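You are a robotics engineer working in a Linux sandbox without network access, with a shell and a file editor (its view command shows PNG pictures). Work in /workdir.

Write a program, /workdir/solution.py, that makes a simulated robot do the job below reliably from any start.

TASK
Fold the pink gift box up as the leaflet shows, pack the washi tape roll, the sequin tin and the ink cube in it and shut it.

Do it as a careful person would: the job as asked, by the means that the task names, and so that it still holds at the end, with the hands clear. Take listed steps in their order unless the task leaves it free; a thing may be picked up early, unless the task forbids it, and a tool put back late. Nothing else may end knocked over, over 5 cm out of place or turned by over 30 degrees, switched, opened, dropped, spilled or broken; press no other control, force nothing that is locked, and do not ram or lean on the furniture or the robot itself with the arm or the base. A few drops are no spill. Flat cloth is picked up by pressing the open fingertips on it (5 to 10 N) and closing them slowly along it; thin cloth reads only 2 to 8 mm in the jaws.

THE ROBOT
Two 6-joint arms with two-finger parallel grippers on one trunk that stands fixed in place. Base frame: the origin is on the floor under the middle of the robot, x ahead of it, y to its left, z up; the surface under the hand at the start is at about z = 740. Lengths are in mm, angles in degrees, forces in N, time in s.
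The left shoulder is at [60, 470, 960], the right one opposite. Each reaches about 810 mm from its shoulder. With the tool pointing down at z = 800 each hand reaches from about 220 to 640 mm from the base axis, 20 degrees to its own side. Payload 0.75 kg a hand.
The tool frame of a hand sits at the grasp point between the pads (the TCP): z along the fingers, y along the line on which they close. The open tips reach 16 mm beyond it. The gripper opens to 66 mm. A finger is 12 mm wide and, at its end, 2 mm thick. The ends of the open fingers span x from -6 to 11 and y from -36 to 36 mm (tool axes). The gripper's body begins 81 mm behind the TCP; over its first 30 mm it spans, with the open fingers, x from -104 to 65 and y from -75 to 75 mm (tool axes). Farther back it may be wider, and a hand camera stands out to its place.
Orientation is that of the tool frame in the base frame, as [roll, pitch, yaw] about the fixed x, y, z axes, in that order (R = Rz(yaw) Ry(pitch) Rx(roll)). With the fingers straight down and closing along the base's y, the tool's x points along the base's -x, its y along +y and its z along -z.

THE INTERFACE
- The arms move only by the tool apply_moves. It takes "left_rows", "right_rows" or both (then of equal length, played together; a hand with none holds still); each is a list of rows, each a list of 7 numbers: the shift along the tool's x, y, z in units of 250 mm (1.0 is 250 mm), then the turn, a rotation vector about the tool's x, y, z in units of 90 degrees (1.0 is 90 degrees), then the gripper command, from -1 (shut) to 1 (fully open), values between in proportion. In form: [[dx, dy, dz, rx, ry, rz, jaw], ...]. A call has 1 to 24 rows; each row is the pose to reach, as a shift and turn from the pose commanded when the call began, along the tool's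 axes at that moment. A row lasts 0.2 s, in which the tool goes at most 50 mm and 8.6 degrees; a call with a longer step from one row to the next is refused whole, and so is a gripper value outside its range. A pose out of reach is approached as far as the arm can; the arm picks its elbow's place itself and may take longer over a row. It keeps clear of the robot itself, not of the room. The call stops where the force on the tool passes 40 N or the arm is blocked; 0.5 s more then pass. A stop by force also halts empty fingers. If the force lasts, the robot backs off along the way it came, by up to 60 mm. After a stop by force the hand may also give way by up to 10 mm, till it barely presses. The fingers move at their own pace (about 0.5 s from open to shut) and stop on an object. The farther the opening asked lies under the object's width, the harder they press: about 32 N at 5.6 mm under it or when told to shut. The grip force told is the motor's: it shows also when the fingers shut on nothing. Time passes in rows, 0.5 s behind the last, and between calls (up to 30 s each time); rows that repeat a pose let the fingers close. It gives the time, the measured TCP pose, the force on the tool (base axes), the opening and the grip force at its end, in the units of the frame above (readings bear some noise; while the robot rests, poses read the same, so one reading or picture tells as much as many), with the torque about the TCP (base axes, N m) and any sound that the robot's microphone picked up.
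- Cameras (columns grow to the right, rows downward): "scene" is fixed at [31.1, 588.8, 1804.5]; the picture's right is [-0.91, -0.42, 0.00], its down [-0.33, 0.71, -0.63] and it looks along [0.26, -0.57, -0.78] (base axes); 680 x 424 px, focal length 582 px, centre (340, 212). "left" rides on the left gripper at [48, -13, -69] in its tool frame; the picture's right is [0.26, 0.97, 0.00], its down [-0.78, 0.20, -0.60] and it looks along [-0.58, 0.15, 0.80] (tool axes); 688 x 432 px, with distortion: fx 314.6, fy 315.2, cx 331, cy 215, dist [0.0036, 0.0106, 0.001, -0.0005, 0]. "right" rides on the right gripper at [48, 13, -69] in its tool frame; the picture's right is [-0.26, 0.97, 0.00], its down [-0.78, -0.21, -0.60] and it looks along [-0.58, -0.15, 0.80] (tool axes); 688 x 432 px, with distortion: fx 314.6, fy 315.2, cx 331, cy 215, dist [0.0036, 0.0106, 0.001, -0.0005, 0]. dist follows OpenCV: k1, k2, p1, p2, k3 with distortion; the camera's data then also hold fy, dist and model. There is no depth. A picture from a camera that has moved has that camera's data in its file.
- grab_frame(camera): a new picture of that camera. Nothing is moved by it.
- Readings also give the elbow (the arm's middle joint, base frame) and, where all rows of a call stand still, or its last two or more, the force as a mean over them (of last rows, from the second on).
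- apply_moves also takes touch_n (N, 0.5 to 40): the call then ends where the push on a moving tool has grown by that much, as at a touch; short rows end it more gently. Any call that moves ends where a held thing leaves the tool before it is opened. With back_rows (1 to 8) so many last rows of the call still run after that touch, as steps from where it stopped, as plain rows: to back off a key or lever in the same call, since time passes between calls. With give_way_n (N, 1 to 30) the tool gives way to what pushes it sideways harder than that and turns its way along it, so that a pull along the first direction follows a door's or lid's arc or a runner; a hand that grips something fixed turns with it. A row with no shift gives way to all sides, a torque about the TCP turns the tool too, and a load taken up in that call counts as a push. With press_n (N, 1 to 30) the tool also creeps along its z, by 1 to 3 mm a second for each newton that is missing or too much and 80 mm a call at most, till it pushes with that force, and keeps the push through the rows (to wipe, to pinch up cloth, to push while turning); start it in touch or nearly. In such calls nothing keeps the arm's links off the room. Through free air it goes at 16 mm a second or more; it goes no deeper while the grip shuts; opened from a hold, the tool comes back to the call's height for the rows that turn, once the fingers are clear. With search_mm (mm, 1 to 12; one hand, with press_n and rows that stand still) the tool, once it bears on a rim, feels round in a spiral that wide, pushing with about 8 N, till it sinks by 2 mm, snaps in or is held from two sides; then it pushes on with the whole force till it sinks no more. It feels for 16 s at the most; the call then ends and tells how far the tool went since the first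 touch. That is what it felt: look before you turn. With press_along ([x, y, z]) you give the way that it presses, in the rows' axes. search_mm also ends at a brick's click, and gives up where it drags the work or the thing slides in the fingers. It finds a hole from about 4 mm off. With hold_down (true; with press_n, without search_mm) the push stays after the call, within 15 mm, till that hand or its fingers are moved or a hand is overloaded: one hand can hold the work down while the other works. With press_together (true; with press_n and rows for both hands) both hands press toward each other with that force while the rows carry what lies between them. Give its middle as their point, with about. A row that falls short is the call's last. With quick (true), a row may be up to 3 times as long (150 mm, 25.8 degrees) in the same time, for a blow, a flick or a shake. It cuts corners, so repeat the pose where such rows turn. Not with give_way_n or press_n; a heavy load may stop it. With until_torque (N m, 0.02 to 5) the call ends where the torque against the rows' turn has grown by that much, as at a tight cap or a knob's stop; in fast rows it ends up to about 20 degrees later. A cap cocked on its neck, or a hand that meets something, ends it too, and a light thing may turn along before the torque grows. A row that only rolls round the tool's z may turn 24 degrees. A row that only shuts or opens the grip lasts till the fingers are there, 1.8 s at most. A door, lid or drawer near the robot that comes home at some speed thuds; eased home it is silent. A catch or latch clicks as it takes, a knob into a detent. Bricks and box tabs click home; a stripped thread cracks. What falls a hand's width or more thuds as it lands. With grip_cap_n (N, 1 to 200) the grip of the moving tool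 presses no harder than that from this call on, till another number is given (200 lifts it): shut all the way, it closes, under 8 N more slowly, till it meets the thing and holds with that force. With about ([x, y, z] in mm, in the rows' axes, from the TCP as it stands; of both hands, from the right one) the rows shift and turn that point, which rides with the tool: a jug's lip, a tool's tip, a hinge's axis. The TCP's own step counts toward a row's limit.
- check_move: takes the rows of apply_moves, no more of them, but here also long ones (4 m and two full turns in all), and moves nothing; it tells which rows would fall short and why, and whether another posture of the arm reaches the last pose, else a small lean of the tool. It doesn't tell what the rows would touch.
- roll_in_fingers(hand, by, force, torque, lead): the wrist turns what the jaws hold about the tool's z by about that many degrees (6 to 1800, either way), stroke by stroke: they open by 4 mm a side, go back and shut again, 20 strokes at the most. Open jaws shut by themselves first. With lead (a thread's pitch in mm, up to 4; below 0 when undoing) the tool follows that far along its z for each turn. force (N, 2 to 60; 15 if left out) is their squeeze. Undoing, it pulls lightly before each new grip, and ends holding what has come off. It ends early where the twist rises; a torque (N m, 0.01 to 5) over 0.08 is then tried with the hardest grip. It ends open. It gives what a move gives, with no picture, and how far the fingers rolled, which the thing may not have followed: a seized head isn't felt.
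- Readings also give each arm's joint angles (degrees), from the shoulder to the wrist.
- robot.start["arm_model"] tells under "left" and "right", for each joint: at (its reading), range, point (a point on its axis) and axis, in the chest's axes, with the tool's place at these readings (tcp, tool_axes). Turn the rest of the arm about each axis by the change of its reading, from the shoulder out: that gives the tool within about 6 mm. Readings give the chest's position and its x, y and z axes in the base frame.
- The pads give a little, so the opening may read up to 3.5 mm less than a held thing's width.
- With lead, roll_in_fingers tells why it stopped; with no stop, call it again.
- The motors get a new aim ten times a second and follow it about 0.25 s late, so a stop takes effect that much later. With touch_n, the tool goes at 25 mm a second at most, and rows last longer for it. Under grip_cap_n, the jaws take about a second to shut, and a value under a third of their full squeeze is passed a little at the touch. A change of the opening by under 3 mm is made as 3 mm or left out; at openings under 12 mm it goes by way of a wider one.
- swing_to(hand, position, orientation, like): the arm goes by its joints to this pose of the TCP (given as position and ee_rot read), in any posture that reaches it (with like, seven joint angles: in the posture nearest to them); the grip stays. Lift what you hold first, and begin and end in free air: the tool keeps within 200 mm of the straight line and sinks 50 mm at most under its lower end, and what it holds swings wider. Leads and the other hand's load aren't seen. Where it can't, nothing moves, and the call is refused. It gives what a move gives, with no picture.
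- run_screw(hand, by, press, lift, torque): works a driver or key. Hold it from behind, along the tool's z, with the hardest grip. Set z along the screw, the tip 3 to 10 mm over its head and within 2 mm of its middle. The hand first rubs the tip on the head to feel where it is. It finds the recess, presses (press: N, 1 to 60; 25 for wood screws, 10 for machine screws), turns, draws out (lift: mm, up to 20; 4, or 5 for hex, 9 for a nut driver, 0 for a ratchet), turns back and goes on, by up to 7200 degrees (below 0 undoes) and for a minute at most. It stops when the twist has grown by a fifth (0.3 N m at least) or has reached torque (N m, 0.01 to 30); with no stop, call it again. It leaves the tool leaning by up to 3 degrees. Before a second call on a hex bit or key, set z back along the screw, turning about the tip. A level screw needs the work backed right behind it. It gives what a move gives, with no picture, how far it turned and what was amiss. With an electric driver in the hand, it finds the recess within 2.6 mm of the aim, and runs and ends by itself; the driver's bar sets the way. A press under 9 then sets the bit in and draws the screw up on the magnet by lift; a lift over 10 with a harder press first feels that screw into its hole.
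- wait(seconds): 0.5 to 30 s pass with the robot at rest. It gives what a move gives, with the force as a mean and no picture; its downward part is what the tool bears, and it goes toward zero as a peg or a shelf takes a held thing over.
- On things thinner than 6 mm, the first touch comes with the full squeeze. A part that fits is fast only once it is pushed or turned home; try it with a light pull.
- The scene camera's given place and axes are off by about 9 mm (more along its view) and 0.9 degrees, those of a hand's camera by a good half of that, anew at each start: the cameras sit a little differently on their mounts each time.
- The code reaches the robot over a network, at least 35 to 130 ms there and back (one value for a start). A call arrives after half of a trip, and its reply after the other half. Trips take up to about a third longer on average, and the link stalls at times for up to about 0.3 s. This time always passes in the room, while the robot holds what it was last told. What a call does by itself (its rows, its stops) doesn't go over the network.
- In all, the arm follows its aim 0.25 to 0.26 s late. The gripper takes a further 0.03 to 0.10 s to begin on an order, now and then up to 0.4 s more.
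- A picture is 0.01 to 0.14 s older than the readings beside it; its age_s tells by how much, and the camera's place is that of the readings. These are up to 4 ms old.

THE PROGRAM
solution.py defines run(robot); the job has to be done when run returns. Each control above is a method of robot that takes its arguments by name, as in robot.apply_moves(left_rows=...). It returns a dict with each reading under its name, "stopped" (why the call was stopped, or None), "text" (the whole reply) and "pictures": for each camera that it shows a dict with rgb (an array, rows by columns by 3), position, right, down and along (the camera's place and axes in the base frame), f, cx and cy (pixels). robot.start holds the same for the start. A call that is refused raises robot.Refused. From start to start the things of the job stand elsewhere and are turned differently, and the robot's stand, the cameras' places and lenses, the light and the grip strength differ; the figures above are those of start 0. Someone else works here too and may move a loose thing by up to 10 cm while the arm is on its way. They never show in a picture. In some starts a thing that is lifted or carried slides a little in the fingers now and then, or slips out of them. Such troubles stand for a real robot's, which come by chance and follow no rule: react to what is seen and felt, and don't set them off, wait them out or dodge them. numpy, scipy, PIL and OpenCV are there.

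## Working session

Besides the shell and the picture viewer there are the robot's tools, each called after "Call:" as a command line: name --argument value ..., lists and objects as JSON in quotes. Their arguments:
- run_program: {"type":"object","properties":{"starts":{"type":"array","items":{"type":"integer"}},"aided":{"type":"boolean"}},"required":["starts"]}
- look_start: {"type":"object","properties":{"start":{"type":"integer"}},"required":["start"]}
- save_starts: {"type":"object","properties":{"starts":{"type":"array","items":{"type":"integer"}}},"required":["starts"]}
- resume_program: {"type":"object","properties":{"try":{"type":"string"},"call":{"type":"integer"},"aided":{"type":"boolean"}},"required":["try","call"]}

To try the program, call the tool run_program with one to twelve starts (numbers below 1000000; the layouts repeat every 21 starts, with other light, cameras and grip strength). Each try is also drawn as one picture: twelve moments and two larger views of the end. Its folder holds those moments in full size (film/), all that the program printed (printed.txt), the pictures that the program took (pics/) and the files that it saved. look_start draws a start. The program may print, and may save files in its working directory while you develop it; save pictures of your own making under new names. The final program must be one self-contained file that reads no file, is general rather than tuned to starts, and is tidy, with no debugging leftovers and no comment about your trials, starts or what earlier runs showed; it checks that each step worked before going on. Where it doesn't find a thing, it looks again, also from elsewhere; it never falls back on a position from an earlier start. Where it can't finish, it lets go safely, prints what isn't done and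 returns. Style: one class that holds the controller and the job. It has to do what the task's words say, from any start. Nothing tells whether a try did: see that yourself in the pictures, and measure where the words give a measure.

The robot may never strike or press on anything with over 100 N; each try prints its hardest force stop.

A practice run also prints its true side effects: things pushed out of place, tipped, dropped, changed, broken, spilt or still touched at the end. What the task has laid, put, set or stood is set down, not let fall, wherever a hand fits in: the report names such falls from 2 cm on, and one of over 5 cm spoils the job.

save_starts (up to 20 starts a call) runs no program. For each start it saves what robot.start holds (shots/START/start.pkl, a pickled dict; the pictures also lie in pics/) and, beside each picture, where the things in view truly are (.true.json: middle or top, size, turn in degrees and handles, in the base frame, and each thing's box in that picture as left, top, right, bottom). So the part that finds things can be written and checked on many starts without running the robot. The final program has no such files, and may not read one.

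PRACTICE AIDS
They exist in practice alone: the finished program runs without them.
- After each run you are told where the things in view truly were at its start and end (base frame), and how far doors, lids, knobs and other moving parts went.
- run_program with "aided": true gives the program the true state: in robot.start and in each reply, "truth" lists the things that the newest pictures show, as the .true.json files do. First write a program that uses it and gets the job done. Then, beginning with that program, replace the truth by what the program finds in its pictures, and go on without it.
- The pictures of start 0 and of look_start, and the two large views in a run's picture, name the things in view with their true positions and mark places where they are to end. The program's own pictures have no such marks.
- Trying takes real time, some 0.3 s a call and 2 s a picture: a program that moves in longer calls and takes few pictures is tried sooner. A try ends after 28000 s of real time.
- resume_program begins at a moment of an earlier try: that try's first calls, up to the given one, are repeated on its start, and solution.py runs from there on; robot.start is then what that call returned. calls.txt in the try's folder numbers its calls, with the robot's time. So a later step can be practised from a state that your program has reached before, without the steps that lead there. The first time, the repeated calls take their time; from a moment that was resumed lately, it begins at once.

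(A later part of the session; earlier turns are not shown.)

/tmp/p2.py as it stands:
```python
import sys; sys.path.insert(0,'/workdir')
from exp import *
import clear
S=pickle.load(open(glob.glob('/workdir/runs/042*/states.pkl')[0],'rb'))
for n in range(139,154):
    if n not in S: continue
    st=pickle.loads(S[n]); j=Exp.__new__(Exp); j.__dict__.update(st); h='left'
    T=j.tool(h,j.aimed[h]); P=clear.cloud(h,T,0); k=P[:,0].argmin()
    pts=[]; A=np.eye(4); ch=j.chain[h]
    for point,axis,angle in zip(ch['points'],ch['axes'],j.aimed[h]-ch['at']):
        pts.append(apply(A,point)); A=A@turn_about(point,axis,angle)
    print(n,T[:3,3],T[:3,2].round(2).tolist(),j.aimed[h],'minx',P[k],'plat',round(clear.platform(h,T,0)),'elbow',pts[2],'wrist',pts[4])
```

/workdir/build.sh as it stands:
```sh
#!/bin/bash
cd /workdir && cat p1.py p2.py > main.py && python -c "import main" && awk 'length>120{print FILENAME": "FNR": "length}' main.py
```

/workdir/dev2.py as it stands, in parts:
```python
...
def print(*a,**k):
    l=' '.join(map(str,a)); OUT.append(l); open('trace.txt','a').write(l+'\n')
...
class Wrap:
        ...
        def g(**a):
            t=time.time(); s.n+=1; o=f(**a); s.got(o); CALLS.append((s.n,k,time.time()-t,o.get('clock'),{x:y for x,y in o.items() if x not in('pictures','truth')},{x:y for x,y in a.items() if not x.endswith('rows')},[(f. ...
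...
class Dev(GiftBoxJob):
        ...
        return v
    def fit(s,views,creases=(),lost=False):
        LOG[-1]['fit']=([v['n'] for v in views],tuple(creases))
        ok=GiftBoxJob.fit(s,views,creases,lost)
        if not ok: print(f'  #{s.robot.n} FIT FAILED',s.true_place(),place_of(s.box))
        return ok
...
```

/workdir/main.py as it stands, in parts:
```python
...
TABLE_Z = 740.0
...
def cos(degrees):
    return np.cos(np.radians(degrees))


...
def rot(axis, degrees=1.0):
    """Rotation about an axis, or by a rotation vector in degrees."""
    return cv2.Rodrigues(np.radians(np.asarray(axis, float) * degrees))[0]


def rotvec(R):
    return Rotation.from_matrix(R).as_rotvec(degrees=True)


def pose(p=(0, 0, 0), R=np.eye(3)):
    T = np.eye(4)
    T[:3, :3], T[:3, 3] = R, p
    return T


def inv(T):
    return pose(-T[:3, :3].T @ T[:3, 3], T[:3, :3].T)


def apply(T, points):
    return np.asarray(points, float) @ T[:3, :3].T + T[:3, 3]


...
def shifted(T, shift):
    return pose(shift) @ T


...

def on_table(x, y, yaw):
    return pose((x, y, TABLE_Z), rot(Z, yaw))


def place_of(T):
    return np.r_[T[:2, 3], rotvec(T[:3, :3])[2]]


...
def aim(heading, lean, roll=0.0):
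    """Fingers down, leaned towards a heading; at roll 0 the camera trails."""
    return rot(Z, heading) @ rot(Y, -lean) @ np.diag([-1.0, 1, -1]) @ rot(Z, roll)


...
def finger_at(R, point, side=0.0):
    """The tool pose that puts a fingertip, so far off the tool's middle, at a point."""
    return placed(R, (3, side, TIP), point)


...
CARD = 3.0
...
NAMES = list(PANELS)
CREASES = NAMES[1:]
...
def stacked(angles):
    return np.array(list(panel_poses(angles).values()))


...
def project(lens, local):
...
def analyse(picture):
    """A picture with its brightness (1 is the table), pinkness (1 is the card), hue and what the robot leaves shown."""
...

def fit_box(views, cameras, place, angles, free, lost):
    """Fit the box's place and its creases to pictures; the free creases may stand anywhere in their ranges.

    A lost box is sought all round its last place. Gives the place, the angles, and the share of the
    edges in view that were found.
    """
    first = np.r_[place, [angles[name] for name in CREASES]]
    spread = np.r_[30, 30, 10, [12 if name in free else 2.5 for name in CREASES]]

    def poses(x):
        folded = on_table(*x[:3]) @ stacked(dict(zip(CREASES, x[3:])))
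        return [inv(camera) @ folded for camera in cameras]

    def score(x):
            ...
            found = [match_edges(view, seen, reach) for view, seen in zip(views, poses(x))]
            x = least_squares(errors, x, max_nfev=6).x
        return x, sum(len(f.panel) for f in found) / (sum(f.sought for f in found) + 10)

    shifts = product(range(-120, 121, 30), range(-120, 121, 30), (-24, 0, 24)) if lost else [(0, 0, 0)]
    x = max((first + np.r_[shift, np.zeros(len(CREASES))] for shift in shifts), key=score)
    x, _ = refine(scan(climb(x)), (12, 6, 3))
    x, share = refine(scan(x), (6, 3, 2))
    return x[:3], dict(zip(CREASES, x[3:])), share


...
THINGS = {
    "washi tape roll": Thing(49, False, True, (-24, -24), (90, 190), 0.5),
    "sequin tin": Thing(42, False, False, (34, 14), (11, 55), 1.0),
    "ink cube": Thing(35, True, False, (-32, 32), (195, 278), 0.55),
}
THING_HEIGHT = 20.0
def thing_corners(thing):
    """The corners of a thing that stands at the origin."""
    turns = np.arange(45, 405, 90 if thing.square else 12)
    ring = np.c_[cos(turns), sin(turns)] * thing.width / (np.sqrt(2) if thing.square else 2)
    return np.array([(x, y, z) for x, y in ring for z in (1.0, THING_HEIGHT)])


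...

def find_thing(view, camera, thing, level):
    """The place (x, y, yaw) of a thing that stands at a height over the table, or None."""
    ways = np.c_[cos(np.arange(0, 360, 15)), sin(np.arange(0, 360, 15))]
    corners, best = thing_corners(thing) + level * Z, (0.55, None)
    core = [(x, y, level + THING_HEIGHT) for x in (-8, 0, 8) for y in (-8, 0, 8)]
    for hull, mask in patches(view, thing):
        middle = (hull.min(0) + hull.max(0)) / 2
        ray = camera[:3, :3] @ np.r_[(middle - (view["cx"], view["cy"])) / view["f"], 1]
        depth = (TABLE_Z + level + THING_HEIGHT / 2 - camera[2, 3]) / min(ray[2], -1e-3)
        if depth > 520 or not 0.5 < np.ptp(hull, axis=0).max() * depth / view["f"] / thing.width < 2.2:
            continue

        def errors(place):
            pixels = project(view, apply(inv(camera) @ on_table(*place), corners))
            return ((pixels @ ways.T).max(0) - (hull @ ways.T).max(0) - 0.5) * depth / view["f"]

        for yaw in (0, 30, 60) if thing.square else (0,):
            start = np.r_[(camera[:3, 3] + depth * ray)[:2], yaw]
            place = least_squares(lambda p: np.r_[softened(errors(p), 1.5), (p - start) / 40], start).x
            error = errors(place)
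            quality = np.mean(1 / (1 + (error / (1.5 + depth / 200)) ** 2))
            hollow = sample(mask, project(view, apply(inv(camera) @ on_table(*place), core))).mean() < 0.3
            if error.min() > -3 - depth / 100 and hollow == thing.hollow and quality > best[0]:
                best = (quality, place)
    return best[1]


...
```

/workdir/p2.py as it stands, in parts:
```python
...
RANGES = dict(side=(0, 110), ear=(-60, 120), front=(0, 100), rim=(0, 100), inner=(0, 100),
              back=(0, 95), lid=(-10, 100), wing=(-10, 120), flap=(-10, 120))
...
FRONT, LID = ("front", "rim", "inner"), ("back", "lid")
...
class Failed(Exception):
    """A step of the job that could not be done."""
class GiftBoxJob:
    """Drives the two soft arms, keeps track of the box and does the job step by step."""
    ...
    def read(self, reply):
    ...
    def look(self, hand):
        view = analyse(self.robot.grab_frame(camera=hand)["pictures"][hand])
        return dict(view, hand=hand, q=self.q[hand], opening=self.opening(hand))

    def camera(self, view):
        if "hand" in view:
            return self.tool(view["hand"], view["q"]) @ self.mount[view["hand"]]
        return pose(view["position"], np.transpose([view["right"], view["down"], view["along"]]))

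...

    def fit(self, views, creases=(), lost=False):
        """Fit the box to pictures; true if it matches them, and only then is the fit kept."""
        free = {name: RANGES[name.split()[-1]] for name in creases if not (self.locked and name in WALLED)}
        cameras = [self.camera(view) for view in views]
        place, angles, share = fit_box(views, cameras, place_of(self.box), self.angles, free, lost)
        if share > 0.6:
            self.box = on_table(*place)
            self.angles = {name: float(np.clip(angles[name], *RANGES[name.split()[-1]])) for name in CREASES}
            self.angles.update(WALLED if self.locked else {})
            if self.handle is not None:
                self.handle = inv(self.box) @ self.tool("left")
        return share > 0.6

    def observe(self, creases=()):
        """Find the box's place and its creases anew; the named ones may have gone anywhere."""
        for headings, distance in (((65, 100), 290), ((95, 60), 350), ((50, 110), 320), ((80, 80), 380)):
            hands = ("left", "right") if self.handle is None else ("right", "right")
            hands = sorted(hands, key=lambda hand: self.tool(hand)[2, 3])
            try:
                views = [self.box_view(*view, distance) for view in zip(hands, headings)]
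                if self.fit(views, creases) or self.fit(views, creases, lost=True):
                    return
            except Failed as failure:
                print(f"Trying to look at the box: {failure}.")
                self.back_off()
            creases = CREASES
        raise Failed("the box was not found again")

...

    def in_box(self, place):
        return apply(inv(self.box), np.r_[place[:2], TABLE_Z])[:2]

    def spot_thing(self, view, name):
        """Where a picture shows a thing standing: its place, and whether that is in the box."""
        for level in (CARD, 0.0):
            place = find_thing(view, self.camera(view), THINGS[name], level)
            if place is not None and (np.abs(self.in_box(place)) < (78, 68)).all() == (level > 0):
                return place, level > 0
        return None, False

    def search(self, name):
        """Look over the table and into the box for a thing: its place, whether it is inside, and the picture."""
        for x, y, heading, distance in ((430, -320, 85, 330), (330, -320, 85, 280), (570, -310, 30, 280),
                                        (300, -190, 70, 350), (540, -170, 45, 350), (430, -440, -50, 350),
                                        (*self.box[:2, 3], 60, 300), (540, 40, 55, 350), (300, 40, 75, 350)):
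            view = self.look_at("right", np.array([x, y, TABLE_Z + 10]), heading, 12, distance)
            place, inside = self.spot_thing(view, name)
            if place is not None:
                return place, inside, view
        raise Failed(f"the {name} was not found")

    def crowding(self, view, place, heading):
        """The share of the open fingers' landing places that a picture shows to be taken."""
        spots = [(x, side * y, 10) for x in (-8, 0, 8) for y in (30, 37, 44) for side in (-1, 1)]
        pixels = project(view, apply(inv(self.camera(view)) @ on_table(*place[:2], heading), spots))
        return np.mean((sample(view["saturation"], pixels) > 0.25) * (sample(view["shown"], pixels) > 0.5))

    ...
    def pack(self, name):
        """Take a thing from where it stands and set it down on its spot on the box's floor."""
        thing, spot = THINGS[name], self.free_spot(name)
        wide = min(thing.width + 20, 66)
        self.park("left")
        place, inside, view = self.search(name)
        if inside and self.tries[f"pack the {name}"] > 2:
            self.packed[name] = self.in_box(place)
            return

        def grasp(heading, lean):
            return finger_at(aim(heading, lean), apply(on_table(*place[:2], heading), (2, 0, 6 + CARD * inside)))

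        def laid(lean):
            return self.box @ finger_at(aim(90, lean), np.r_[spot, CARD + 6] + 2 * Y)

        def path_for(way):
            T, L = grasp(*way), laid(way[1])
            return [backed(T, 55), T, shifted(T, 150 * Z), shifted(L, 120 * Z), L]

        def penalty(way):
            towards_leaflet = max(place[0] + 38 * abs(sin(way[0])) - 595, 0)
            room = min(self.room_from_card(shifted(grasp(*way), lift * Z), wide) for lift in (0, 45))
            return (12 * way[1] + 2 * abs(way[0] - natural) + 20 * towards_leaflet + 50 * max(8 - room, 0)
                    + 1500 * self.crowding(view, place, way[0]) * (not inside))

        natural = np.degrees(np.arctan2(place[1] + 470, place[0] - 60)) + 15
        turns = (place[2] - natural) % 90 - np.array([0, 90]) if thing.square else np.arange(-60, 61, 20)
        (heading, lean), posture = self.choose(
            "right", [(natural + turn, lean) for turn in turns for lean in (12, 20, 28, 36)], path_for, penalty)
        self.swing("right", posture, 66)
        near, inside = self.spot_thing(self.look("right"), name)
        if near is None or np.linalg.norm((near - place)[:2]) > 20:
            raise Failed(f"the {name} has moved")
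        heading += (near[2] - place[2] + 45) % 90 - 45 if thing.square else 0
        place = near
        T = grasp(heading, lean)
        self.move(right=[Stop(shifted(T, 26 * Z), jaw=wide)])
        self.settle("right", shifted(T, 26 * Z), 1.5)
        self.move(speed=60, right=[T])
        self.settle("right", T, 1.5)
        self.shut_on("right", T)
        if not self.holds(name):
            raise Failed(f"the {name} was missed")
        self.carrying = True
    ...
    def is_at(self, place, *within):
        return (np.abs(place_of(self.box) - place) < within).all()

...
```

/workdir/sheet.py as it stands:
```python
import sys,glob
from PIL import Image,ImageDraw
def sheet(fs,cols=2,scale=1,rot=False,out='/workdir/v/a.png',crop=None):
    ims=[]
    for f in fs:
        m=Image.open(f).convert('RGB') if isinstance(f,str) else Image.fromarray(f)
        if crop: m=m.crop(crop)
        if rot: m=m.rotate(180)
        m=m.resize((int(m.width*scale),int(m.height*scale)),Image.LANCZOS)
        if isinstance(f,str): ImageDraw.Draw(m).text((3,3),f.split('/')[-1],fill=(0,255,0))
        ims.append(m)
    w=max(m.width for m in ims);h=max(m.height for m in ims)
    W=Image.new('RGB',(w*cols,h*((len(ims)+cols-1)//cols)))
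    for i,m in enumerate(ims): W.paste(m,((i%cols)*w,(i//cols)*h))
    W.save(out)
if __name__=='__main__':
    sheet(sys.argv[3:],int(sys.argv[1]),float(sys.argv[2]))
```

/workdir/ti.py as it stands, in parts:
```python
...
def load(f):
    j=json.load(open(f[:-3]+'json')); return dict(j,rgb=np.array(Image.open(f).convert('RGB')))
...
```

```bash
cd /workdir && cp main.py solution.py; cut -c1-200 runs/099*/trace.txt | grep -v "^   packed"
```

```text
  DROP at [-32.5 -48.8 149.7]
Trying to pack the washi tape roll: the washi tape roll slipped from the fingers.
  at #533 ['<lambda>:1762', 'pack:1598', 'set_down:1543']
#538 t1114 pack the washi tape roll (from 517): [395  24 -12] 
    truth {'wash': ([3, -11, 13], 180, 0), 'sequ': ([99, -344, 10], 0, 0), 'ink ': ([248, -274, 10], 0, 0)}
#574 t1169 pack the washi tape roll (from 538): [395  24 -12] 
    truth {'wash': ([-23, -25, 13], 180, 0), 'sequ': ([98, -344, 10], 0, 0), 'ink ': ([247, -275, 10], 0, 0)}
  DROP at [  95.7 -271.6  184.3]
Trying to pack the sequin tin: the sequin tin slipped from the fingers.
  at #588 ['<lambda>:1762', 'pack:1598', 'set_down:1543']
#593 t1205 pack the sequin tin (from 574): [395  24 -12] 
    truth {'wash': ([-24, -25, 13], 180, 0), 'sequ': ([95, -275, 10], 0, 0), 'ink ': ([247, -275, 10], 0, 0)}
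  DROP at [ 21.1 -48.6 197.4]
Trying to pack the sequin tin: the sequin tin slipped from the fingers.
  at #613 ['<lambda>:1762', 'pack:1598', 'set_down:1543']
#618 t1246 pack the sequin tin (from 593): [395  24 -12]  fBE89(87)
    truth {'wash': ([-34, -23, 13], 180, 0), 'sequ': ([35, 4, 13], 180, 0), 'ink ': ([247, -274, 10], 0, 0)}
#653 t1302 pack the sequin tin (from 618): [400  23 -12] 
    truth {'wash': ([-36, -23, 13], 180, 0), 'sequ': ([29, 9, 13], 180, 0), 'ink ': ([242, -274, 10], 0, 0)}
#682 t1347 pack the ink cube (from 653): [400  23 -12] 
    truth {'wash': ([-35, -23, 13], 180, 0), 'sequ': ([30, 8, 13], 180, 0), 'ink ': ([-30, 30, 13], 0, 0)}
#717 t1418 shut the lid (from 682): [396  32 -12]  BW87(87) LID96(95) FLAP114(84)
    truth {'wash': ([-34, -24, 13], 180, 0), 'sequ': ([30, 10, 13], 180, 0), 'ink ': ([-30, 30, 13], 0, 0)}
```

```bash
cd /workdir && python - <<'E'
def edit(f,pairs):
    s=open(f).read()
    for a,b in pairs:
        assert s.count(a)==1,a
        s=s.replace(a,b)
    open(f,'w').write(s)
edit('p1.py',[
('''def fit_box(views, cameras, place, angles, free, lost):''','''def fit_box(views, cameras, place, angles, free, lost, base):'''),
('''    A lost box is sought all round its last place. Gives the place, the angles, and the share of the
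    edges in view that were found.
''','''    A lost box is sought all round its last place; base is the panel that lies on the table. Gives the
    box's pose, the angles, and the share of the edges in view that were found.
'''),
('''    def poses(x):
        folded = on_table(*x[:3]) @ stacked(dict(zip(CREASES, x[3:])))
        return [inv(camera) @ folded for camera in cameras]
''','''    def standing(x):
        folded = stacked(dict(zip(CREASES, x[3:])))
        return on_table(*x[:3]) @ inv(folded[NAMES.index(base)]) @ folded

    def poses(x):
        return [inv(camera) @ folded for camera, folded in product(cameras, [standing(x)])]
'''),
('''    return x[:3], dict(zip(CREASES, x[3:])), share''','''    return standing(x)[0], dict(zip(CREASES, x[3:])), share'''),
])
edit('p1.py',[('''        return [inv(camera) @ folded for camera, folded in product(cameras, [standing(x)])]
''','''        folded = standing(x)
        return [inv(camera) @ folded for camera in cameras]
''')])
edit('p2.py',[
('''    def fit(self, views, creases=(), lost=False):''','''    def fit(self, views, creases=(), lost=False, base="floor"):'''),
('''        place, angles, share = fit_box(views, cameras, place_of(self.box), self.angles, free, lost)
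        if share > 0.6:
            self.box = on_table(*place)
''','''        box, angles, share = fit_box(views, cameras, place_of(self.box), self.angles, free, lost, base)
        if share > 0.6:
            self.box = box
'''),
('''        """Find the box's place and its creases anew; the named ones may have gone anywhere."""''',
'''        """Find the box and its creases anew; the named ones may have gone anywhere, and it may lie on its lid."""'''),
('''                if self.fit(views, creases) or self.fit(views, creases, lost=True):
''','''                if (self.fit(views, creases) or self.fit(views, creases, lost=True)
                        or self.locked and self.fit(views, {*creases, *LID}, base="lid")):
'''),
('''        return (np.abs(place_of(self.box) - place) < within).all()''',
'''        return (np.abs(place_of(self.box) - place) < within).all() and self.box[2, 2] > cos(5)'''),
])
edit('p2.py',[('{*creases, *LID}, base','LID, base')])
edit('dev2.py',[('def fit(s,views,creases=(),lost=False):','def fit(s,views,creases=(),lost=False,base="floor"):'),('GiftBoxJob.fit(s,views,creases,lost)','GiftBoxJob.fit(s,views,creases,lost,base)')])
E
./build.sh; grep -n "fit_box\|def fit" dry2.py; sed -i 's/^PLAN=.*/PLAN=[0.5,None,0.42,None,0.58,None]/' droptest.py
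cat > t5.py <<'E'
import pickle,glob,numpy as np
from main import *
np.set_printoptions(precision=1,suppress=True)
d='runs/098_start22'
L=pickle.load(open(d+'/log.pkl','rb'))
F=[l for l in L if 'fit' in l]; by={l['n']:l for l in L}
for l in F[-5:]:
    ns=l['fit'][0]; V=[analyse(by[n]['view']) for n in ns]; C=[by[n]['cam'] for n in ns]
    for base in('floor','lid'):
        b,a,s=fit_box(V,C,place_of(l['box']),l['angles'],{n:RANGES[n] for n in LID},False,base)
        print(ns,base,round(s,2),b[:3,3],rotvec(b[:3,:3]),round(a['back']),round(a['lid']))
E
python t5.py
```

```text
39:    def fit(s,views,creases=(),lost=False): return True
[536, 538] floor 0.95 [394.9  23.6 740. ] [  0.   0. -12.] 34 9
[536, 538] lid 0.2 [380.4  82.9 798.6] [35.1 -0.3 -0.9] 13 22
[562, 564] floor 0.16 [394.1 -12.8 740. ] [  0.    0.  -30.2] 45 -17
[562, 564] lid 0.74 [392.7  15.3 775.6] [ 29.2  -3.1 -11.9] 29 1
[566, 568] floor 0.2 [394.9 -16.5 740. ] [  0.    0.  -31.5] 47 -16
[566, 568] lid 0.82 [393.5  17.7 778.9] [ 29.7  -3.1 -11.7] 26 4
[570, 572] floor 0.37 [392.6  -3.2 740. ] [  0.    0.  -14.1] 13 -15
[570, 572] lid 0.77 [392.7  14.6 775. ] [ 29.3  -3.1 -11.9] 30 0
[574, 576] floor 0.5 [386.7 -39.9 740. ] [  0.    0.  -10.4] 18 -31
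[574, 576] lid 0.79 [393.1  15.4 775.8] [ 29.2  -3.1 -11.7] 28 1
```

```bash
cd /workdir && sed -i "s/for base in('floor','lid')/for base in('back',)/" t5.py && python t5.py && sed -i 's/LID, base="lid")/LID, base="back")/; s/and it may lie on its lid\."""/and it may have tipped back."""/' p2.py && sed -i 's/def fit(s,views,creases=(),lost=False): return True/def fit(s,views,creases=(),lost=False,base=0): return True/' dry2.py && ./build.sh && cp droptest.py solution.py
```

```text
[536, 538] back 0.26 [387.2  71.3 776. ] [30.1 -1.5 -5.6] 30 29
[562, 564] back 0.91 [392.8  15.7 775.6] [ 29.6  -3.1 -11.8] 30 8
[566, 568] back 0.91 [393.1  14.6 775.5] [ 29.5  -3.1 -11.7] 30 8
[570, 572] back 0.94 [392.9  15.7 775.8] [ 29.7  -3.1 -11.8] 30 8
[574, 576] back 0.89 [393.4  15.6 775.5] [ 29.5  -3.1 -11.8] 30 8
```

Call:
resume_program --try "081_start22" --call 517 --aided true

```text
start 22: the program ran to its end; ended at 1359 s after 167 calls; force stops 1, the hardest at 42 N; side effects: gb washi was dropped, not set down; washi tape roll was let fall 23 cm into its place; picture: runs/100_start22/film.png
truly, at the start (base frame, mm): pink gift box middle [397.0, 3.0, 741.0], turned -162.0 degrees; washi tape roll middle [291.0, -288.0, 750.0], turned -82.0 degrees; pink gift box inside top [398.0, 1.0, 743.0], turned -162.0 degrees; sequin tin middle [419.0, -334.0, 750.0], turned -103.0 degrees; ink cube middle [579.0, -297.0, 750.0], turned -101.0 degrees; price board middle [409.0, -487.0, 777.0], turned -90.0 degrees; ball nut middle [329.0, -455.0, 752.0], turned -90.0 degrees; header sign middle [489.0, -487.0, 779.0], turned -90.0 degrees; ball nut middle [329.0, -519.0, 752.0], turned -90.0 degrees; stand post middle [574.0, -452.0, 835.0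], turned -90.0 degrees; parts holder middle [492.0, -487.0, 752.0], turned -90.0 degrees; pink gift box lid flap middle [480.0, -252.0, 741.0], turned to 0.0 degrees (shut 90.0, open 0.0); pink gift box right lid wing middle [366.0, -203.0, 741.0], turned to 0.0 degrees (shut 90.0, open 0.0); stand post middle [574.0, -522.0, 835.0], turned -90.0 degrees; pink gift box right side middle [298.0, -29.0, 741.0], turned to 0.0 degrees (shut 90.0, open 0.0); pink gift box right front ear middle [268.0, 63.0, 741.0], turned to -0.0 degrees (shut 90.0, open 0.0)
truly, at the end (base frame, mm): pink gift box middle [393.0, 23.0, 741.0], turned 168.0 degrees; washi tape roll middle [340.0, -60.0, 766.0], turned 16.0 degrees; pink gift box inside top [392.0, 21.0, 743.0], turned 168.0 degrees; sequin tin middle [419.0, -334.0, 750.0], turned -103.0 degrees; ink cube middle [579.0, -297.0, 750.0], turned -101.0 degrees; pink gift box lid flap middle [345.0, -192.0, 855.0], turned to 61.3 degrees (shut 90.0, open 0.0); pink gift box right lid wing middle [285.0, -117.0, 816.0], turned to 95.7 degrees (shut 90.0, open 0.0); pink gift box wall top middle [408.0, 90.0, 787.0], turned to 88.1 degrees (shut 90.0, open 0.0); pink gift box lid middle [357.0, -140.0, 800.0], turned to 5.9 degrees (shut 90.0, open 0.0); pink gift box front wall middle [408.0, 93.0, 764.0], turned to 89.4 degrees (shut 90.0, open 0.0); pink gift box inner wall middle [407.0, 86.0, 765.0], turned to 91.0 degrees (shut 90.0, open 0.0); pink gift box left lid wing middle [432.0, -149.0, 816.0], turned to 95.3 degrees (shut 90.0, open 0.0); pink gift box left side middle [472.0, 5.0, 764.0], turned to 91.4 degrees (shut 90.0, open 0.0); pink gift box right side middle [314.0, 40.0, 764.0], turned to 91.5 degrees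 (shut 90.0, open 0.0); pink gift box right back ear middle [324.0, -31.0, 763.0], turned to 92.7 degrees (shut 90.0, open 0.0); pink gift box back wall middle [373.0, -67.0, 752.0], turned to 28.2 degrees (shut 90.0, open 0.0)
truly, parts that move: pink gift box lid flap turns from 90 (shut) to 0 (open) degrees: 0 at the start, 0 to 61.7 on the way, 61.3 at the end; pink gift box right lid wing turns from 90 (shut) to 0 (open) degrees: 0 at the start, 0 to 95.8 on the way, 95.7 at the end; pink gift box right side turns from 90 (shut) to 0 (open) degrees: 0 at the start, 0 to 91.5 on the way, 91.5 at the end; pink gift box right front ear turns from 90 (shut) to 0 (open) degrees: -0 at the start, -0 to 89.6 on the way, 89.6 at the end; pink gift box lid turns from 90 (shut) to 0 (open) degrees: 7.5 at the start, 5.5 to 7.5 on the way, 5.9 at the end; pink gift box left lid wing turns from 90 (shut) to 0 (open) degrees: 95.3 at the start, 95.3 to 95.3 on the way, 95.3 at the end; pink gift box wall top turns from 90 (shut) to 0 (open) degrees: 86.8 at the start, 84.6 to 89.1 on the way, 88.1 at the end; pink gift box front wall turns from 90 (shut) to 0 (open) degrees: 89.4 at the start, 89.4 to 90.4 on the way, 89.4 at the end
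real 388s cpu 20s ['Trying to pack the washi tape roll: the washi tape roll has moved.', '#684 t1359 pack the washi tape roll (from 658): [394  23 -12] ']
```

```bash
cd /workdir && cp main_088.py solution.py; cut -c1-200 runs/100*/trace.txt | grep -v "^   packed"
```

```text
  DROP at [ -32.9 -180.6  249.7]
Trying to pack the washi tape roll: the washi tape roll slipped from the fingers.
  at #533 ['<lambda>:1767', 'pack:1603', 'set_down:1548']
  #538 FIT FAILED [392.  15. -12.] [394.4  24.2 -11.9]
  #538 FIT FAILED [392.  15. -12.] [394.4  24.2 -11.9]
#538 t1114 pack the washi tape roll (from 517): [393  16 -12]  BW29(29)
    truth {'wash': ([-32, -130, 51], 174, 0), 'sequ': ([100, -305, 143], 0, 0), 'ink ': ([248, -245, 109], 0, 0)}
Trying to slide the box to pack it: stopped in row 4 (left hand): the force on the tool passed its limit at 42 N (the readings are from after the stop); the commanded pose is now the measured one.
  at #549 ['<lambda>:1762', 'slide_to:1424', 'move:75']
#554 t1145 slide the box to pack it (from 538): [393  24 -12]  BW29(28) LID6(6)
    truth {'wash': ([-33, -92, 26], 151, 0), 'sequ': ([102, -343, 10], 0, 0), 'ink ': ([250, -273, 10], 0, 0)}
Trying to pack the washi tape roll: the washi tape roll has moved.
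  at #575 ['<lambda>:1767', 'pack:1589']
#580 t1186 pack the washi tape roll (from 554): [394  23 -12] 
    truth {'wash': ([-34, -91, 26], 151, 0), 'sequ': ([101, -342, 10], 0, 0), 'ink ': ([250, -273, 10], 0, 0)}
Trying to pack the washi tape roll: the washi tape roll has moved.
  at #601 ['<lambda>:1767', 'pack:1589']
#606 t1230 pack the washi tape roll (from 580): [394  23 -12] 
    truth {'wash': ([-34, -91, 26], 151, 0), 'sequ': ([101, -342, 10], 0, 0), 'ink ': ([250, -273, 10], 0, 0)}
Trying to pack the washi tape roll: the washi tape roll has moved.
  at #627 ['<lambda>:1767', 'pack:1589']
#632 t1273 pack the washi tape roll (from 606): [393  23 -12] 
    truth {'wash': ([-33, -90, 26], 151, 0), 'sequ': ([101, -342, 10], 0, 0), 'ink ': ([250, -272, 10], 0, 0)}
Trying to pack the washi tape roll: the washi tape roll has moved.
  at #653 ['<lambda>:1767', 'pack:1589']
#658 t1315 pack the washi tape roll (from 632): [394  23 -12] 
    truth {'wash': ([-34, -91, 26], 151, 0), 'sequ': ([101, -342, 10], 0, 0), 'ink ': ([249, -272, 10], 0, 0)}
Trying to pack the washi tape roll: the washi tape roll has moved.
  at #679 ['<lambda>:1767', 'pack:1589']
#684 t1359 pack the washi tape roll (from 658): [394  23 -12] 
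    truth {'wash': ([-34, -91, 26], 151, 0), 'sequ': ([101, -342, 10], 0, 0), 'ink ': ([249, -272, 10], 0, 0)}
```

```bash
cd /workdir && sed -n 1420,1428p main.py && python - <<'E'
import pickle,numpy as np
C=pickle.load(open('runs/100_start22/calls.pkl','rb'))
for n,k,t,clock,o,a,st in C:
    if 538<n<=550 and k=='apply_moves': print(n,round(clock,1),[f for f,l in st][-3:],o['left_position'],o['left_ee_rot'],o['left_contact_force'],o['left_opening'],np.delete(o['left_joint angles'],2))
E
python sheet.py 3 0.7 $(ls runs/100_start22/pics/*.png | sed -n '4,9p')
```

```text
        goal = on_table(*place)
        self.move(speed=60, left=[blend(self.box, goal, u) @ self.handle for u in np.linspace(0, 1, 5)])
        self.box = goal
        self.settle("left", goal @ self.handle, 1.5)
        self.move(left=[Stop(goal @ self.handle, -12 * Z)])
        if self.opening("left") < 4:
            raise Failed("the front wall slipped from the fingers")

    def raise_back(self):
539 1121.6 ['approach', 'swing', 'move'] [393.1, 58.6, 919.3] [142.9, 31.3, 144.0] [-1.7, 4.2, 0.6] 32.0 [ 67.   35.5  76.9 -50.   72.5  59.8]
540 1123.0 ['approach', 'swing', 'move'] [394.2, 57.4, 870.9] [143.0, 31.6, 144.8] [-1.0, 2.2, 2.0] 32.0 [ 67.   40.2  78.4 -51.7  68.9  65.6]
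541 1124.3 ['slide_to', 'take_front', 'move'] [393.2, 57.9, 837.8] [143.5, 31.4, 144.9] [0.4, -1.4, 2.5] 32.0 [ 66.9  43.4  79.4 -52.6  66.   68.9]
542 1126.3 ['take_front', 'shut_on', 'move'] [393.6, 58.3, 836.9] [143.3, 31.4, 144.8] [-2.4, 2.7, 2.8] 8.5 [ 66.9  43.5  79.5 -52.8  66.1  69. ]
543 1128.9 ['<lambda>', 'slide_to', 'move'] [400.8, 88.9, 777.7] [178.3, 38.2, 164.6] [2.3, -4.1, -0.1] 8.3 [ 58.1  36.4 104.  -69.2  28.1 103.2]
544 1129.9 ['slide_to', 'settle', 'move'] [400.9, 89.1, 777.5] [179.0, 38.6, 164.8] [-0.3, -0.1, 12.6] 8.5 [ 58.   36.3 104.6 -71.5  27.4 105.5]
545 1131.1 ['slide_to', 'settle', 'move'] [401.1, 89.2, 777.4] [179.1, 38.6, 165.0] [-2.9, 2.0, 21.2] 8.3 [ 58.   36.3 104.6 -71.5  27.4 105.6]
546 1132.2 ['slide_to', 'settle', 'move'] [401.4, 89.4, 777.2] [179.6, 39.1, 165.4] [-0.6, 0.1, 29.4] 8.3 [ 58.   36.3 105.  -73.4  27.2 107.8]
547 1133.4 ['slide_to', 'settle', 'move'] [401.0, 90.2, 777.1] [179.8, 39.3, 165.7] [6.3, -8.3, 32.7] 8.3 [ 58.   36.3 105.2 -73.9  27.2 108.6]
548 1134.7 ['slide_to', 'settle', 'move'] [400.1, 92.0, 775.6] [179.8, 38.7, 166.3] [11.0, -14.0, 33.1] 8.5 [ 57.9  36.3 105.3 -72.7  27.2 107.9]
549 1136.0 ['<lambda>', 'slide_to', 'move'] [397.5, 92.9, 774.1] [179.5, 37.9, 166.0] [-0.9, 1.0, 1.0] 8.3 [ 58.   36.3 105.4 -71.   27.2 106.3]
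550 1139.0 ['back_off', 'move'] [362.0, 102.4, 850.7] [179.8, 38.1, 166.7] [0.3, -1.2, -4.8] 22.4 [ 61.8  22.2 111.4 -58.   33.2  95. ]
```

```bash
cd /workdir && python - <<'E'
def edit(f,pairs):
    s=open(f).read()
    for a,b in pairs:
        assert s.count(a)==1,a
        s=s.replace(a,b)
    open(f,'w').write(s)
edit('p1.py',[
('''def on_table(x, y, yaw):
    return pose((x, y, TABLE_Z), rot(Z, yaw))
''','''def on_plane(x, y, yaw):
    return pose((x, y, 0), rot(Z, yaw))


def on_table(x, y, yaw):
    return shifted(on_plane(x, y, yaw), TABLE_Z * Z)
'''),
('''def find_thing(view, camera, thing, level):
    """The place (x, y, yaw) of a thing that stands at a height over the table, or None."""''',
'''def find_thing(view, camera, thing):
    """The place (x, y, yaw) of a thing that stands on the plane z = 0, or None."""'''),
('''thing_corners(thing) + level * Z, (0.55, None)''','''thing_corners(thing), (0.55, None)'''),
('''(x, y, level + THING_HEIGHT)''','''(x, y, THING_HEIGHT)'''),
('''(TABLE_Z + level + THING_HEIGHT / 2 - camera[2, 3])''','''(THING_HEIGHT / 2 - camera[2, 3])'''),
('''apply(inv(camera) @ on_table(*place), corners)''','''apply(inv(camera) @ on_plane(*place), corners)'''),
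('''apply(inv(camera) @ on_table(*place), core)''','''apply(inv(camera) @ on_plane(*place), core)'''),
])
edit('p2.py',[
('''    def in_box(self, place):
        return apply(inv(self.box), np.r_[place[:2], TABLE_Z])[:2]

    def spot_thing(self, view, name):
        """Where a picture shows a thing standing: its place, and whether that is in the box."""
        for level in (CARD, 0.0):
            place = find_thing(view, self.camera(view), THINGS[name], level)
            if place is not None and (np.abs(self.in_box(place)) < (78, 68)).all() == (level > 0):
                return place, level > 0
        return None, False
''','''    def in_box(self, stand):
        return (inv(self.box) @ stand)[:2, 3]

    def spot_thing(self, view, name):
        """The pose in which a picture shows a thing, on the card or the table, and whether that is in the box."""
        for panel, low, high in (("floor", -68, 68), ("back", -200, -68)):
            plane = self.panel(panel) @ pose(CARD * Z)
            place = find_thing(view, inv(plane) @ self.camera(view), THINGS[name])
            if place is not None and abs(place[0]) < 78 and low < place[1] < high:
                return plane @ on_plane(*place), panel == "floor"
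        place = find_thing(view, shifted(self.camera(view), -TABLE_Z * Z), THINGS[name])
        if place is not None and (np.abs(self.in_box(on_table(*place))) > (78, 68)).any():
            return on_table(*place), False
        return None, False
'''),
('''        """Look over the table and into the box for a thing: its place, whether it is inside, and the picture."""''',
'''        """Look over the table and into the box for a thing: its pose, whether it is inside, and the picture."""'''),
('''            place, inside = self.spot_thing(view, name)
            if place is not None:
                return place, inside, view
''','''            stand, inside = self.spot_thing(view, name)
            if stand is not None:
                return stand, inside, view
'''),
('''    def crowding(self, view, place, heading):
        """The share of the open fingers' landing places that a picture shows to be taken."""
        spots = [(x, side * y, 10) for x in (-8, 0, 8) for y in (30, 37, 44) for side in (-1, 1)]
        pixels = project(view, apply(inv(self.camera(view)) @ on_table(*place[:2], heading), spots))
''','''    def crowding(self, view, stand):
        """The share of the open fingers' landing places, to both sides of a pose, that a picture shows to be taken."""
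        spots = [(x, side * y, 10) for x in (-8, 0, 8) for y in (30, 37, 44) for side in (-1, 1)]
        pixels = project(view, apply(inv(self.camera(view)) @ stand, spots))
'''),
('''        place, inside, view = self.search(name)
        if inside and self.tries[f"pack the {name}"] > 2:
            self.packed[name] = self.in_box(place)
            return

        def grasp(heading, lean):
            return finger_at(aim(heading, lean), apply(on_table(*place[:2], heading), (2, 0, 6 + CARD * inside)))
''','''        stand, inside, view = self.search(name)
        place = place_of(stand)
        if inside and self.tries[f"pack the {name}"] > 2:
            self.packed[name] = self.in_box(stand)
            return

        def turned(heading):
            return stand @ on_plane(0, 0, heading - place_of(stand)[2])

        def grasp(heading, lean):
            return turned(heading) @ finger_at(aim(0, lean), (2, 0, 6))
'''),
('''self.crowding(view, place, way[0]) * (not inside))''','''self.crowding(view, turned(way[0])) * (stand[2, 3] < TABLE_Z + 1))'''),
('''        near, inside = self.spot_thing(self.look("right"), name)
        if near is None or np.linalg.norm((near - place)[:2]) > 20:
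            raise Failed(f"the {name} has moved")
        heading += (near[2] - place[2] + 45) % 90 - 45 if thing.square else 0
        place = near
''','''        stand, _ = self.spot_thing(self.look("right"), name)
        if stand is None or np.linalg.norm((place_of(stand) - place)[:2]) > 20:
            raise Failed(f"the {name} has moved")
        heading += (place_of(stand)[2] - place[2] + 45) % 90 - 45 if thing.square else 0
'''),
('''            place, inside = self.spot_thing(view, name)
            if inside:
                self.packed[name] = self.in_box(place)
''','''            stand, inside = self.spot_thing(view, name)
            if inside:
                self.packed[name] = self.in_box(stand)
'''),
])
E
./build.sh; grep -n "spot_thing\|find_thing\|search\|take_stock" dry2.py dev2.py
cat > t6.py <<'E'
import pickle,glob,sys,numpy as np
from main import *
np.set_printoptions(precision=1,suppress=True)
from collections import Counter
for d in sys.argv[1:]:
    L=pickle.load(open(d+'/log.pkl','rb')); C={c[0]:c for c in pickle.load(open(d+'/calls.pkl','rb'))}
    S=pickle.load(open(d+'/states.pkl','rb')); g=pickle.loads(list(S.values())[-1])['gauge']
    out=[]
    for l in L:
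        st=[f for f,_ in C[l['n']][6]]
        if 'pack' not in st: continue
        j=GiftBoxJob.__new__(GiftBoxJob); j.box,j.angles=l['box'],l['angles']; j.camera=lambda v:l['cam']
        v=analyse(l['view'])
        for n in THINGS:
            T,inside=j.spot_thing(v,n); t=l['truth'].get(n)
            if T is not None and t is not None:
                e=apply(T,(0,0,10))-np.array(t['centre'])-np.r_[g[:2],0]
                out.append((l['n'],n[:4],'in' if inside else 'back' if T[2,2]<.99 else 'table',np.linalg.norm(e),e))
    print(d[5:],dict(Counter(o[2] for o in out)),'median',round(np.median([o[3] for o in out]),1),[(o[0],o[1],o[2],o[4]) for o in out if o[3]>8 or o[2]=='back'][:6])
E
python t6.py runs/100_start22 runs/099_start22 runs/081_*
```

```text
dry2.py:42:    def spot_thing(s,v,name):
dry2.py:45:    def take_stock(s):
dry2.py:46:        GiftBoxJob.take_stock(s); s.packed[s.title[9:]]=np.array(THINGS[s.title[9:]].spot)
100_start22 {'table': 39, 'back': 12} median 3.9 [(573, 'wash', 'back', array([-0. ,  1.2, -1. ])), (589, 'wash', 'back', array([  7. ,  16.6, -10.5])), (599, 'wash', 'back', array([ 0.2,  1.4, -1.8])), (601, 'wash', 'back', array([-1. ,  1.4, -1.6])), (615, 'wash', 'back', array([  7.3,  15.8, -10.1])), (625, 'wash', 'back', array([ 0.5,  1.4, -1.7]))]
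099_start22 {'table': 22, 'in': 11} median 3.8 []
081_start22 {'table': 9, 'in': 6} median 3.2 []
081_start23 {'table': 11, 'in': 13} median 3.5 []
081_start24 {'table': 14, 'in': 6} median 2.3 []
081_start25 {'table': 12, 'in': 6} median 6.8 [(543, 'wash', 'table', array([ 8.3, -5. ,  0. ])), (545, 'wash', 'table', array([ 8.8, -2.9,  0. ])), (545, 'sequ', 'table', array([8.3, 1.2, 0. ])), (545, 'ink ', 'table', array([8.7, 3.1, 0. ])), (567, 'ink ', 'table', array([-11.7,   9.4,   0. ]))]
081_start27 {'table': 10, 'in': 6} median 4.0 []
081_start28 {'table': 10, 'in': 6} median 3.4 []
081_start29 {'table': 11, 'in': 6} median 2.7 []
081_start30 {'table': 12, 'in': 6} median 2.3 []
081_start31 {'table': 10, 'in': 6} median 2.0 []
081_start32 {'table': 11, 'in': 6} median 3.2 []
081_start33 {'table': 15, 'in': 6} median 2.0 []
081_start35 {'table': 11, 'in': 6} median 2.5 [(575, 'ink ', 'table', array([8.6, 6.9, 0. ]))]
```

```bash
cd /workdir && sed -n 42,44p dry2.py && cp droptest.py solution.py
```

```text
    def spot_thing(s,v,name):
        if name not in TR: return np.array([340,-320,0.]),False
        return np.r_[TR[name]['centre'][:2],TR[name]['yaw']],False
```

Call:
resume_program --try "081_start22" --call 517 --aided true

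```text
start 22: the program ran to its end; ended at 1278 s after 117 calls; force stops 1, the hardest at 41 N; side effects: gb washi was dropped, not set down; picture: runs/101_start22/film.png
truly, at the start (base frame, mm): pink gift box middle [397.0, 3.0, 741.0], turned -162.0 degrees; washi tape roll middle [291.0, -288.0, 750.0], turned -82.0 degrees; pink gift box inside top [398.0, 1.0, 743.0], turned -162.0 degrees; sequin tin middle [419.0, -334.0, 750.0], turned -103.0 degrees; ink cube middle [579.0, -297.0, 750.0], turned -101.0 degrees; price board middle [409.0, -487.0, 777.0], turned -90.0 degrees; ball nut middle [329.0, -455.0, 752.0], turned -90.0 degrees; header sign middle [489.0, -487.0, 779.0], turned -90.0 degrees; ball nut middle [329.0, -519.0, 752.0], turned -90.0 degrees; stand post middle [574.0, -452.0, 835.0], turned -90.0 degrees; parts holder middle [492.0, -487.0, 752.0], turned -90.0 degrees; pink gift box lid flap middle [480.0, -252.0, 741.0], turned to 0.0 degrees (shut 90.0, open 0.0); pink gift box right lid wing middle [366.0, -203.0, 741.0], turned to 0.0 degrees (shut 90.0, open 0.0); stand post middle [574.0, -522.0, 835.0], turned -90.0 degrees; pink gift box right side middle [298.0, -29.0, 741.0], turned to 0.0 degrees (shut 90.0, open 0.0); pink gift box right front ear middle [268.0, 63.0, 741.0], turned to -0.0 degrees (shut 90.0, open 0.0)
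truly, at the end (base frame, mm): pink gift box middle [394.0, 22.0, 741.0], turned 167.0 degrees; washi tape roll middle [351.0, -63.0, 765.0], turned 36.0 degrees; pink gift box inside top [393.0, 20.0, 743.0], turned 167.0 degrees; sequin tin middle [419.0, -334.0, 750.0], turned -103.0 degrees; ink cube middle [579.0, -297.0, 750.0], turned -101.0 degrees; pink gift box lid flap middle [345.0, -196.0, 850.0], turned to 61.3 degrees (shut 90.0, open 0.0); pink gift box right lid wing middle [285.0, -120.0, 813.0], turned to 95.7 degrees (shut 90.0, open 0.0); pink gift box wall top middle [408.0, 89.0, 787.0], turned to 86.1 degrees (shut 90.0, open 0.0); pink gift box lid middle [357.0, -143.0, 797.0], turned to 5.4 degrees (shut 90.0, open 0.0); pink gift box front wall middle [409.0, 92.0, 764.0], turned to 89.4 degrees (shut 90.0, open 0.0); pink gift box inner wall middle [408.0, 85.0, 765.0], turned to 93.0 degrees (shut 90.0, open 0.0); pink gift box left lid wing middle [432.0, -153.0, 813.0], turned to 95.3 degrees (shut 90.0, open 0.0); pink gift box left side middle [473.0, 4.0, 764.0], turned to 91.4 degrees (shut 90.0, open 0.0); pink gift box right side middle [315.0, 39.0, 764.0], turned to 91.5 degrees (shut 90.0, open 0.0); pink gift box right back ear middle [325.0, -32.0, 763.0], turned to 92.7 degrees (shut 90.0, open 0.0); pink gift box back wall middle [374.0, -68.0, 752.0], turned to 26.6 degrees (shut 90.0, open 0.0)
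truly, parts that move: pink gift box lid flap turns from 90 (shut) to 0 (open) degrees: 0 at the start, 0 to 61.7 on the way, 61.3 at the end; pink gift box right lid wing turns from 90 (shut) to 0 (open) degrees: 0 at the start, 0 to 95.8 on the way, 95.7 at the end; pink gift box right side turns from 90 (shut) to 0 (open) degrees: 0 at the start, 0 to 91.5 on the way, 91.5 at the end; pink gift box right front ear turns from 90 (shut) to 0 (open) degrees: -0 at the start, -0 to 89.6 on the way, 89.6 at the end; pink gift box lid turns from 90 (shut) to 0 (open) degrees: 7.5 at the start, 5.2 to 7.5 on the way, 5.4 at the end; pink gift box left lid wing turns from 90 (shut) to 0 (open) degrees: 95.3 at the start, 95.3 to 95.3 on the way, 95.3 at the end; pink gift box wall top turns from 90 (shut) to 0 (open) degrees: 86.8 at the start, 85.4 to 86.8 on the way, 86.1 at the end; pink gift box front wall turns from 90 (shut) to 0 (open) degrees: 89.4 at the start, 89.4 to 90.3 on the way, 89.4 at the end
real 299s cpu 16s ['Trying to pack the washi tape roll: the washi tape roll has moved.', '#634 t1278 pack the washi tape roll (from 618): [394  22 -12] ']
```

```bash
cd /workdir && cp main_088.py solution.py; cut -c1-170 runs/101*/trace.txt | grep -v "^   packed\|FIT FAILED"
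```

```text
  DROP at [ -31.5 -181.   249. ]
Trying to pack the washi tape roll: the washi tape roll slipped from the fingers.
  at #533 ['<lambda>:1778', 'pack:1614', 'set_down:1556']
#538 t1114 pack the washi tape roll (from 517): [394  19 -12]  BW29(29)
    truth {'wash': ([-24, -140, 58], 175, 0), 'sequ': ([104, -307, 142], 0, 0), 'ink ': ([252, -244, 108], 0, 0)}
Trying to slide the box to pack it: stopped in row 4 (left hand): the force on the tool passed its limit at 41 N (the readings are from after the stop); the commanded pos
  at #549 ['<lambda>:1773', 'slide_to:1428', 'move:75']
#554 t1144 slide the box to pack it (from 538): [394  22 -12]  BW28(27) LID5(5)
    truth {'wash': ([-23, -91, 25], 152, 0), 'sequ': ([102, -341, 10], 0, 0), 'ink ': ([250, -270, 10], 0, 0)}
Trying to pack the washi tape roll: the washi tape roll has moved.
  at #565 ['<lambda>:1778', 'pack:1601']
#570 t1170 pack the washi tape roll (from 554): [394  21 -12] 
    truth {'wash': ([-23, -90, 25], 152, 0), 'sequ': ([100, -341, 10], 0, 0), 'ink ': ([249, -271, 10], 0, 0)}
Trying to pack the washi tape roll: the washi tape roll has moved.
  at #581 ['<lambda>:1778', 'pack:1601']
#586 t1197 pack the washi tape roll (from 570): [394  21 -12] 
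    truth {'wash': ([-22, -90, 25], 152, 0), 'sequ': ([102, -340, 10], 0, 0), 'ink ': ([250, -270, 10], 0, 0)}
Trying to pack the washi tape roll: the washi tape roll has moved.
  at #597 ['<lambda>:1778', 'pack:1601']
#602 t1224 pack the washi tape roll (from 586): [395  22 -12] 
    truth {'wash': ([-23, -91, 25], 152, 0), 'sequ': ([100, -341, 10], 0, 0), 'ink ': ([249, -271, 10], 0, 0)}
Trying to pack the washi tape roll: the washi tape roll has moved.
  at #613 ['<lambda>:1778', 'pack:1601']
#618 t1251 pack the washi tape roll (from 602): [394  21 -12] 
    truth {'wash': ([-23, -90, 25], 152, 0), 'sequ': ([101, -341, 10], 0, 0), 'ink ': ([249, -271, 10], 0, 0)}
Trying to pack the washi tape roll: the washi tape roll has moved.
  at #629 ['<lambda>:1778', 'pack:1601']
#634 t1278 pack the washi tape roll (from 618): [394  22 -12] 
    truth {'wash': ([-23, -90, 25], 152, 0), 'sequ': ([101, -341, 10], 0, 0), 'ink ': ([249, -271, 10], 0, 0)}
```

```bash
cd /workdir && sed -i 's/\[:6\])/[:5])/' t6.py && python t6.py runs/101_start22 && ls runs/101_start22/pics/*.png | sed -n '9,14p' && python sheet.py 3 0.7 $(ls runs/101_start22/pics/*.png | sed -n '9,11p')
```

```text
101_start22 {'table': 29, 'back': 5} median 4.2 [(563, 'wash', 'back', array([  6.5,  17.5, -10.1])), (579, 'wash', 'back', array([ 5.8, 16.3, -9.9])), (595, 'wash', 'back', array([ 5.2, 15.2, -9.1])), (611, 'wash', 'back', array([ 6. , 15.6, -9.3])), (627, 'wash', 'back', array([  7.4,  17.3, -10.4]))]
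runs/101_start22/pics/616_right.png
runs/101_start22/pics/618_right.png
runs/101_start22/pics/620_right.png
runs/101_start22/pics/622_right.png
runs/101_start22/pics/624_right.png
runs/101_start22/pics/627_right.png
```

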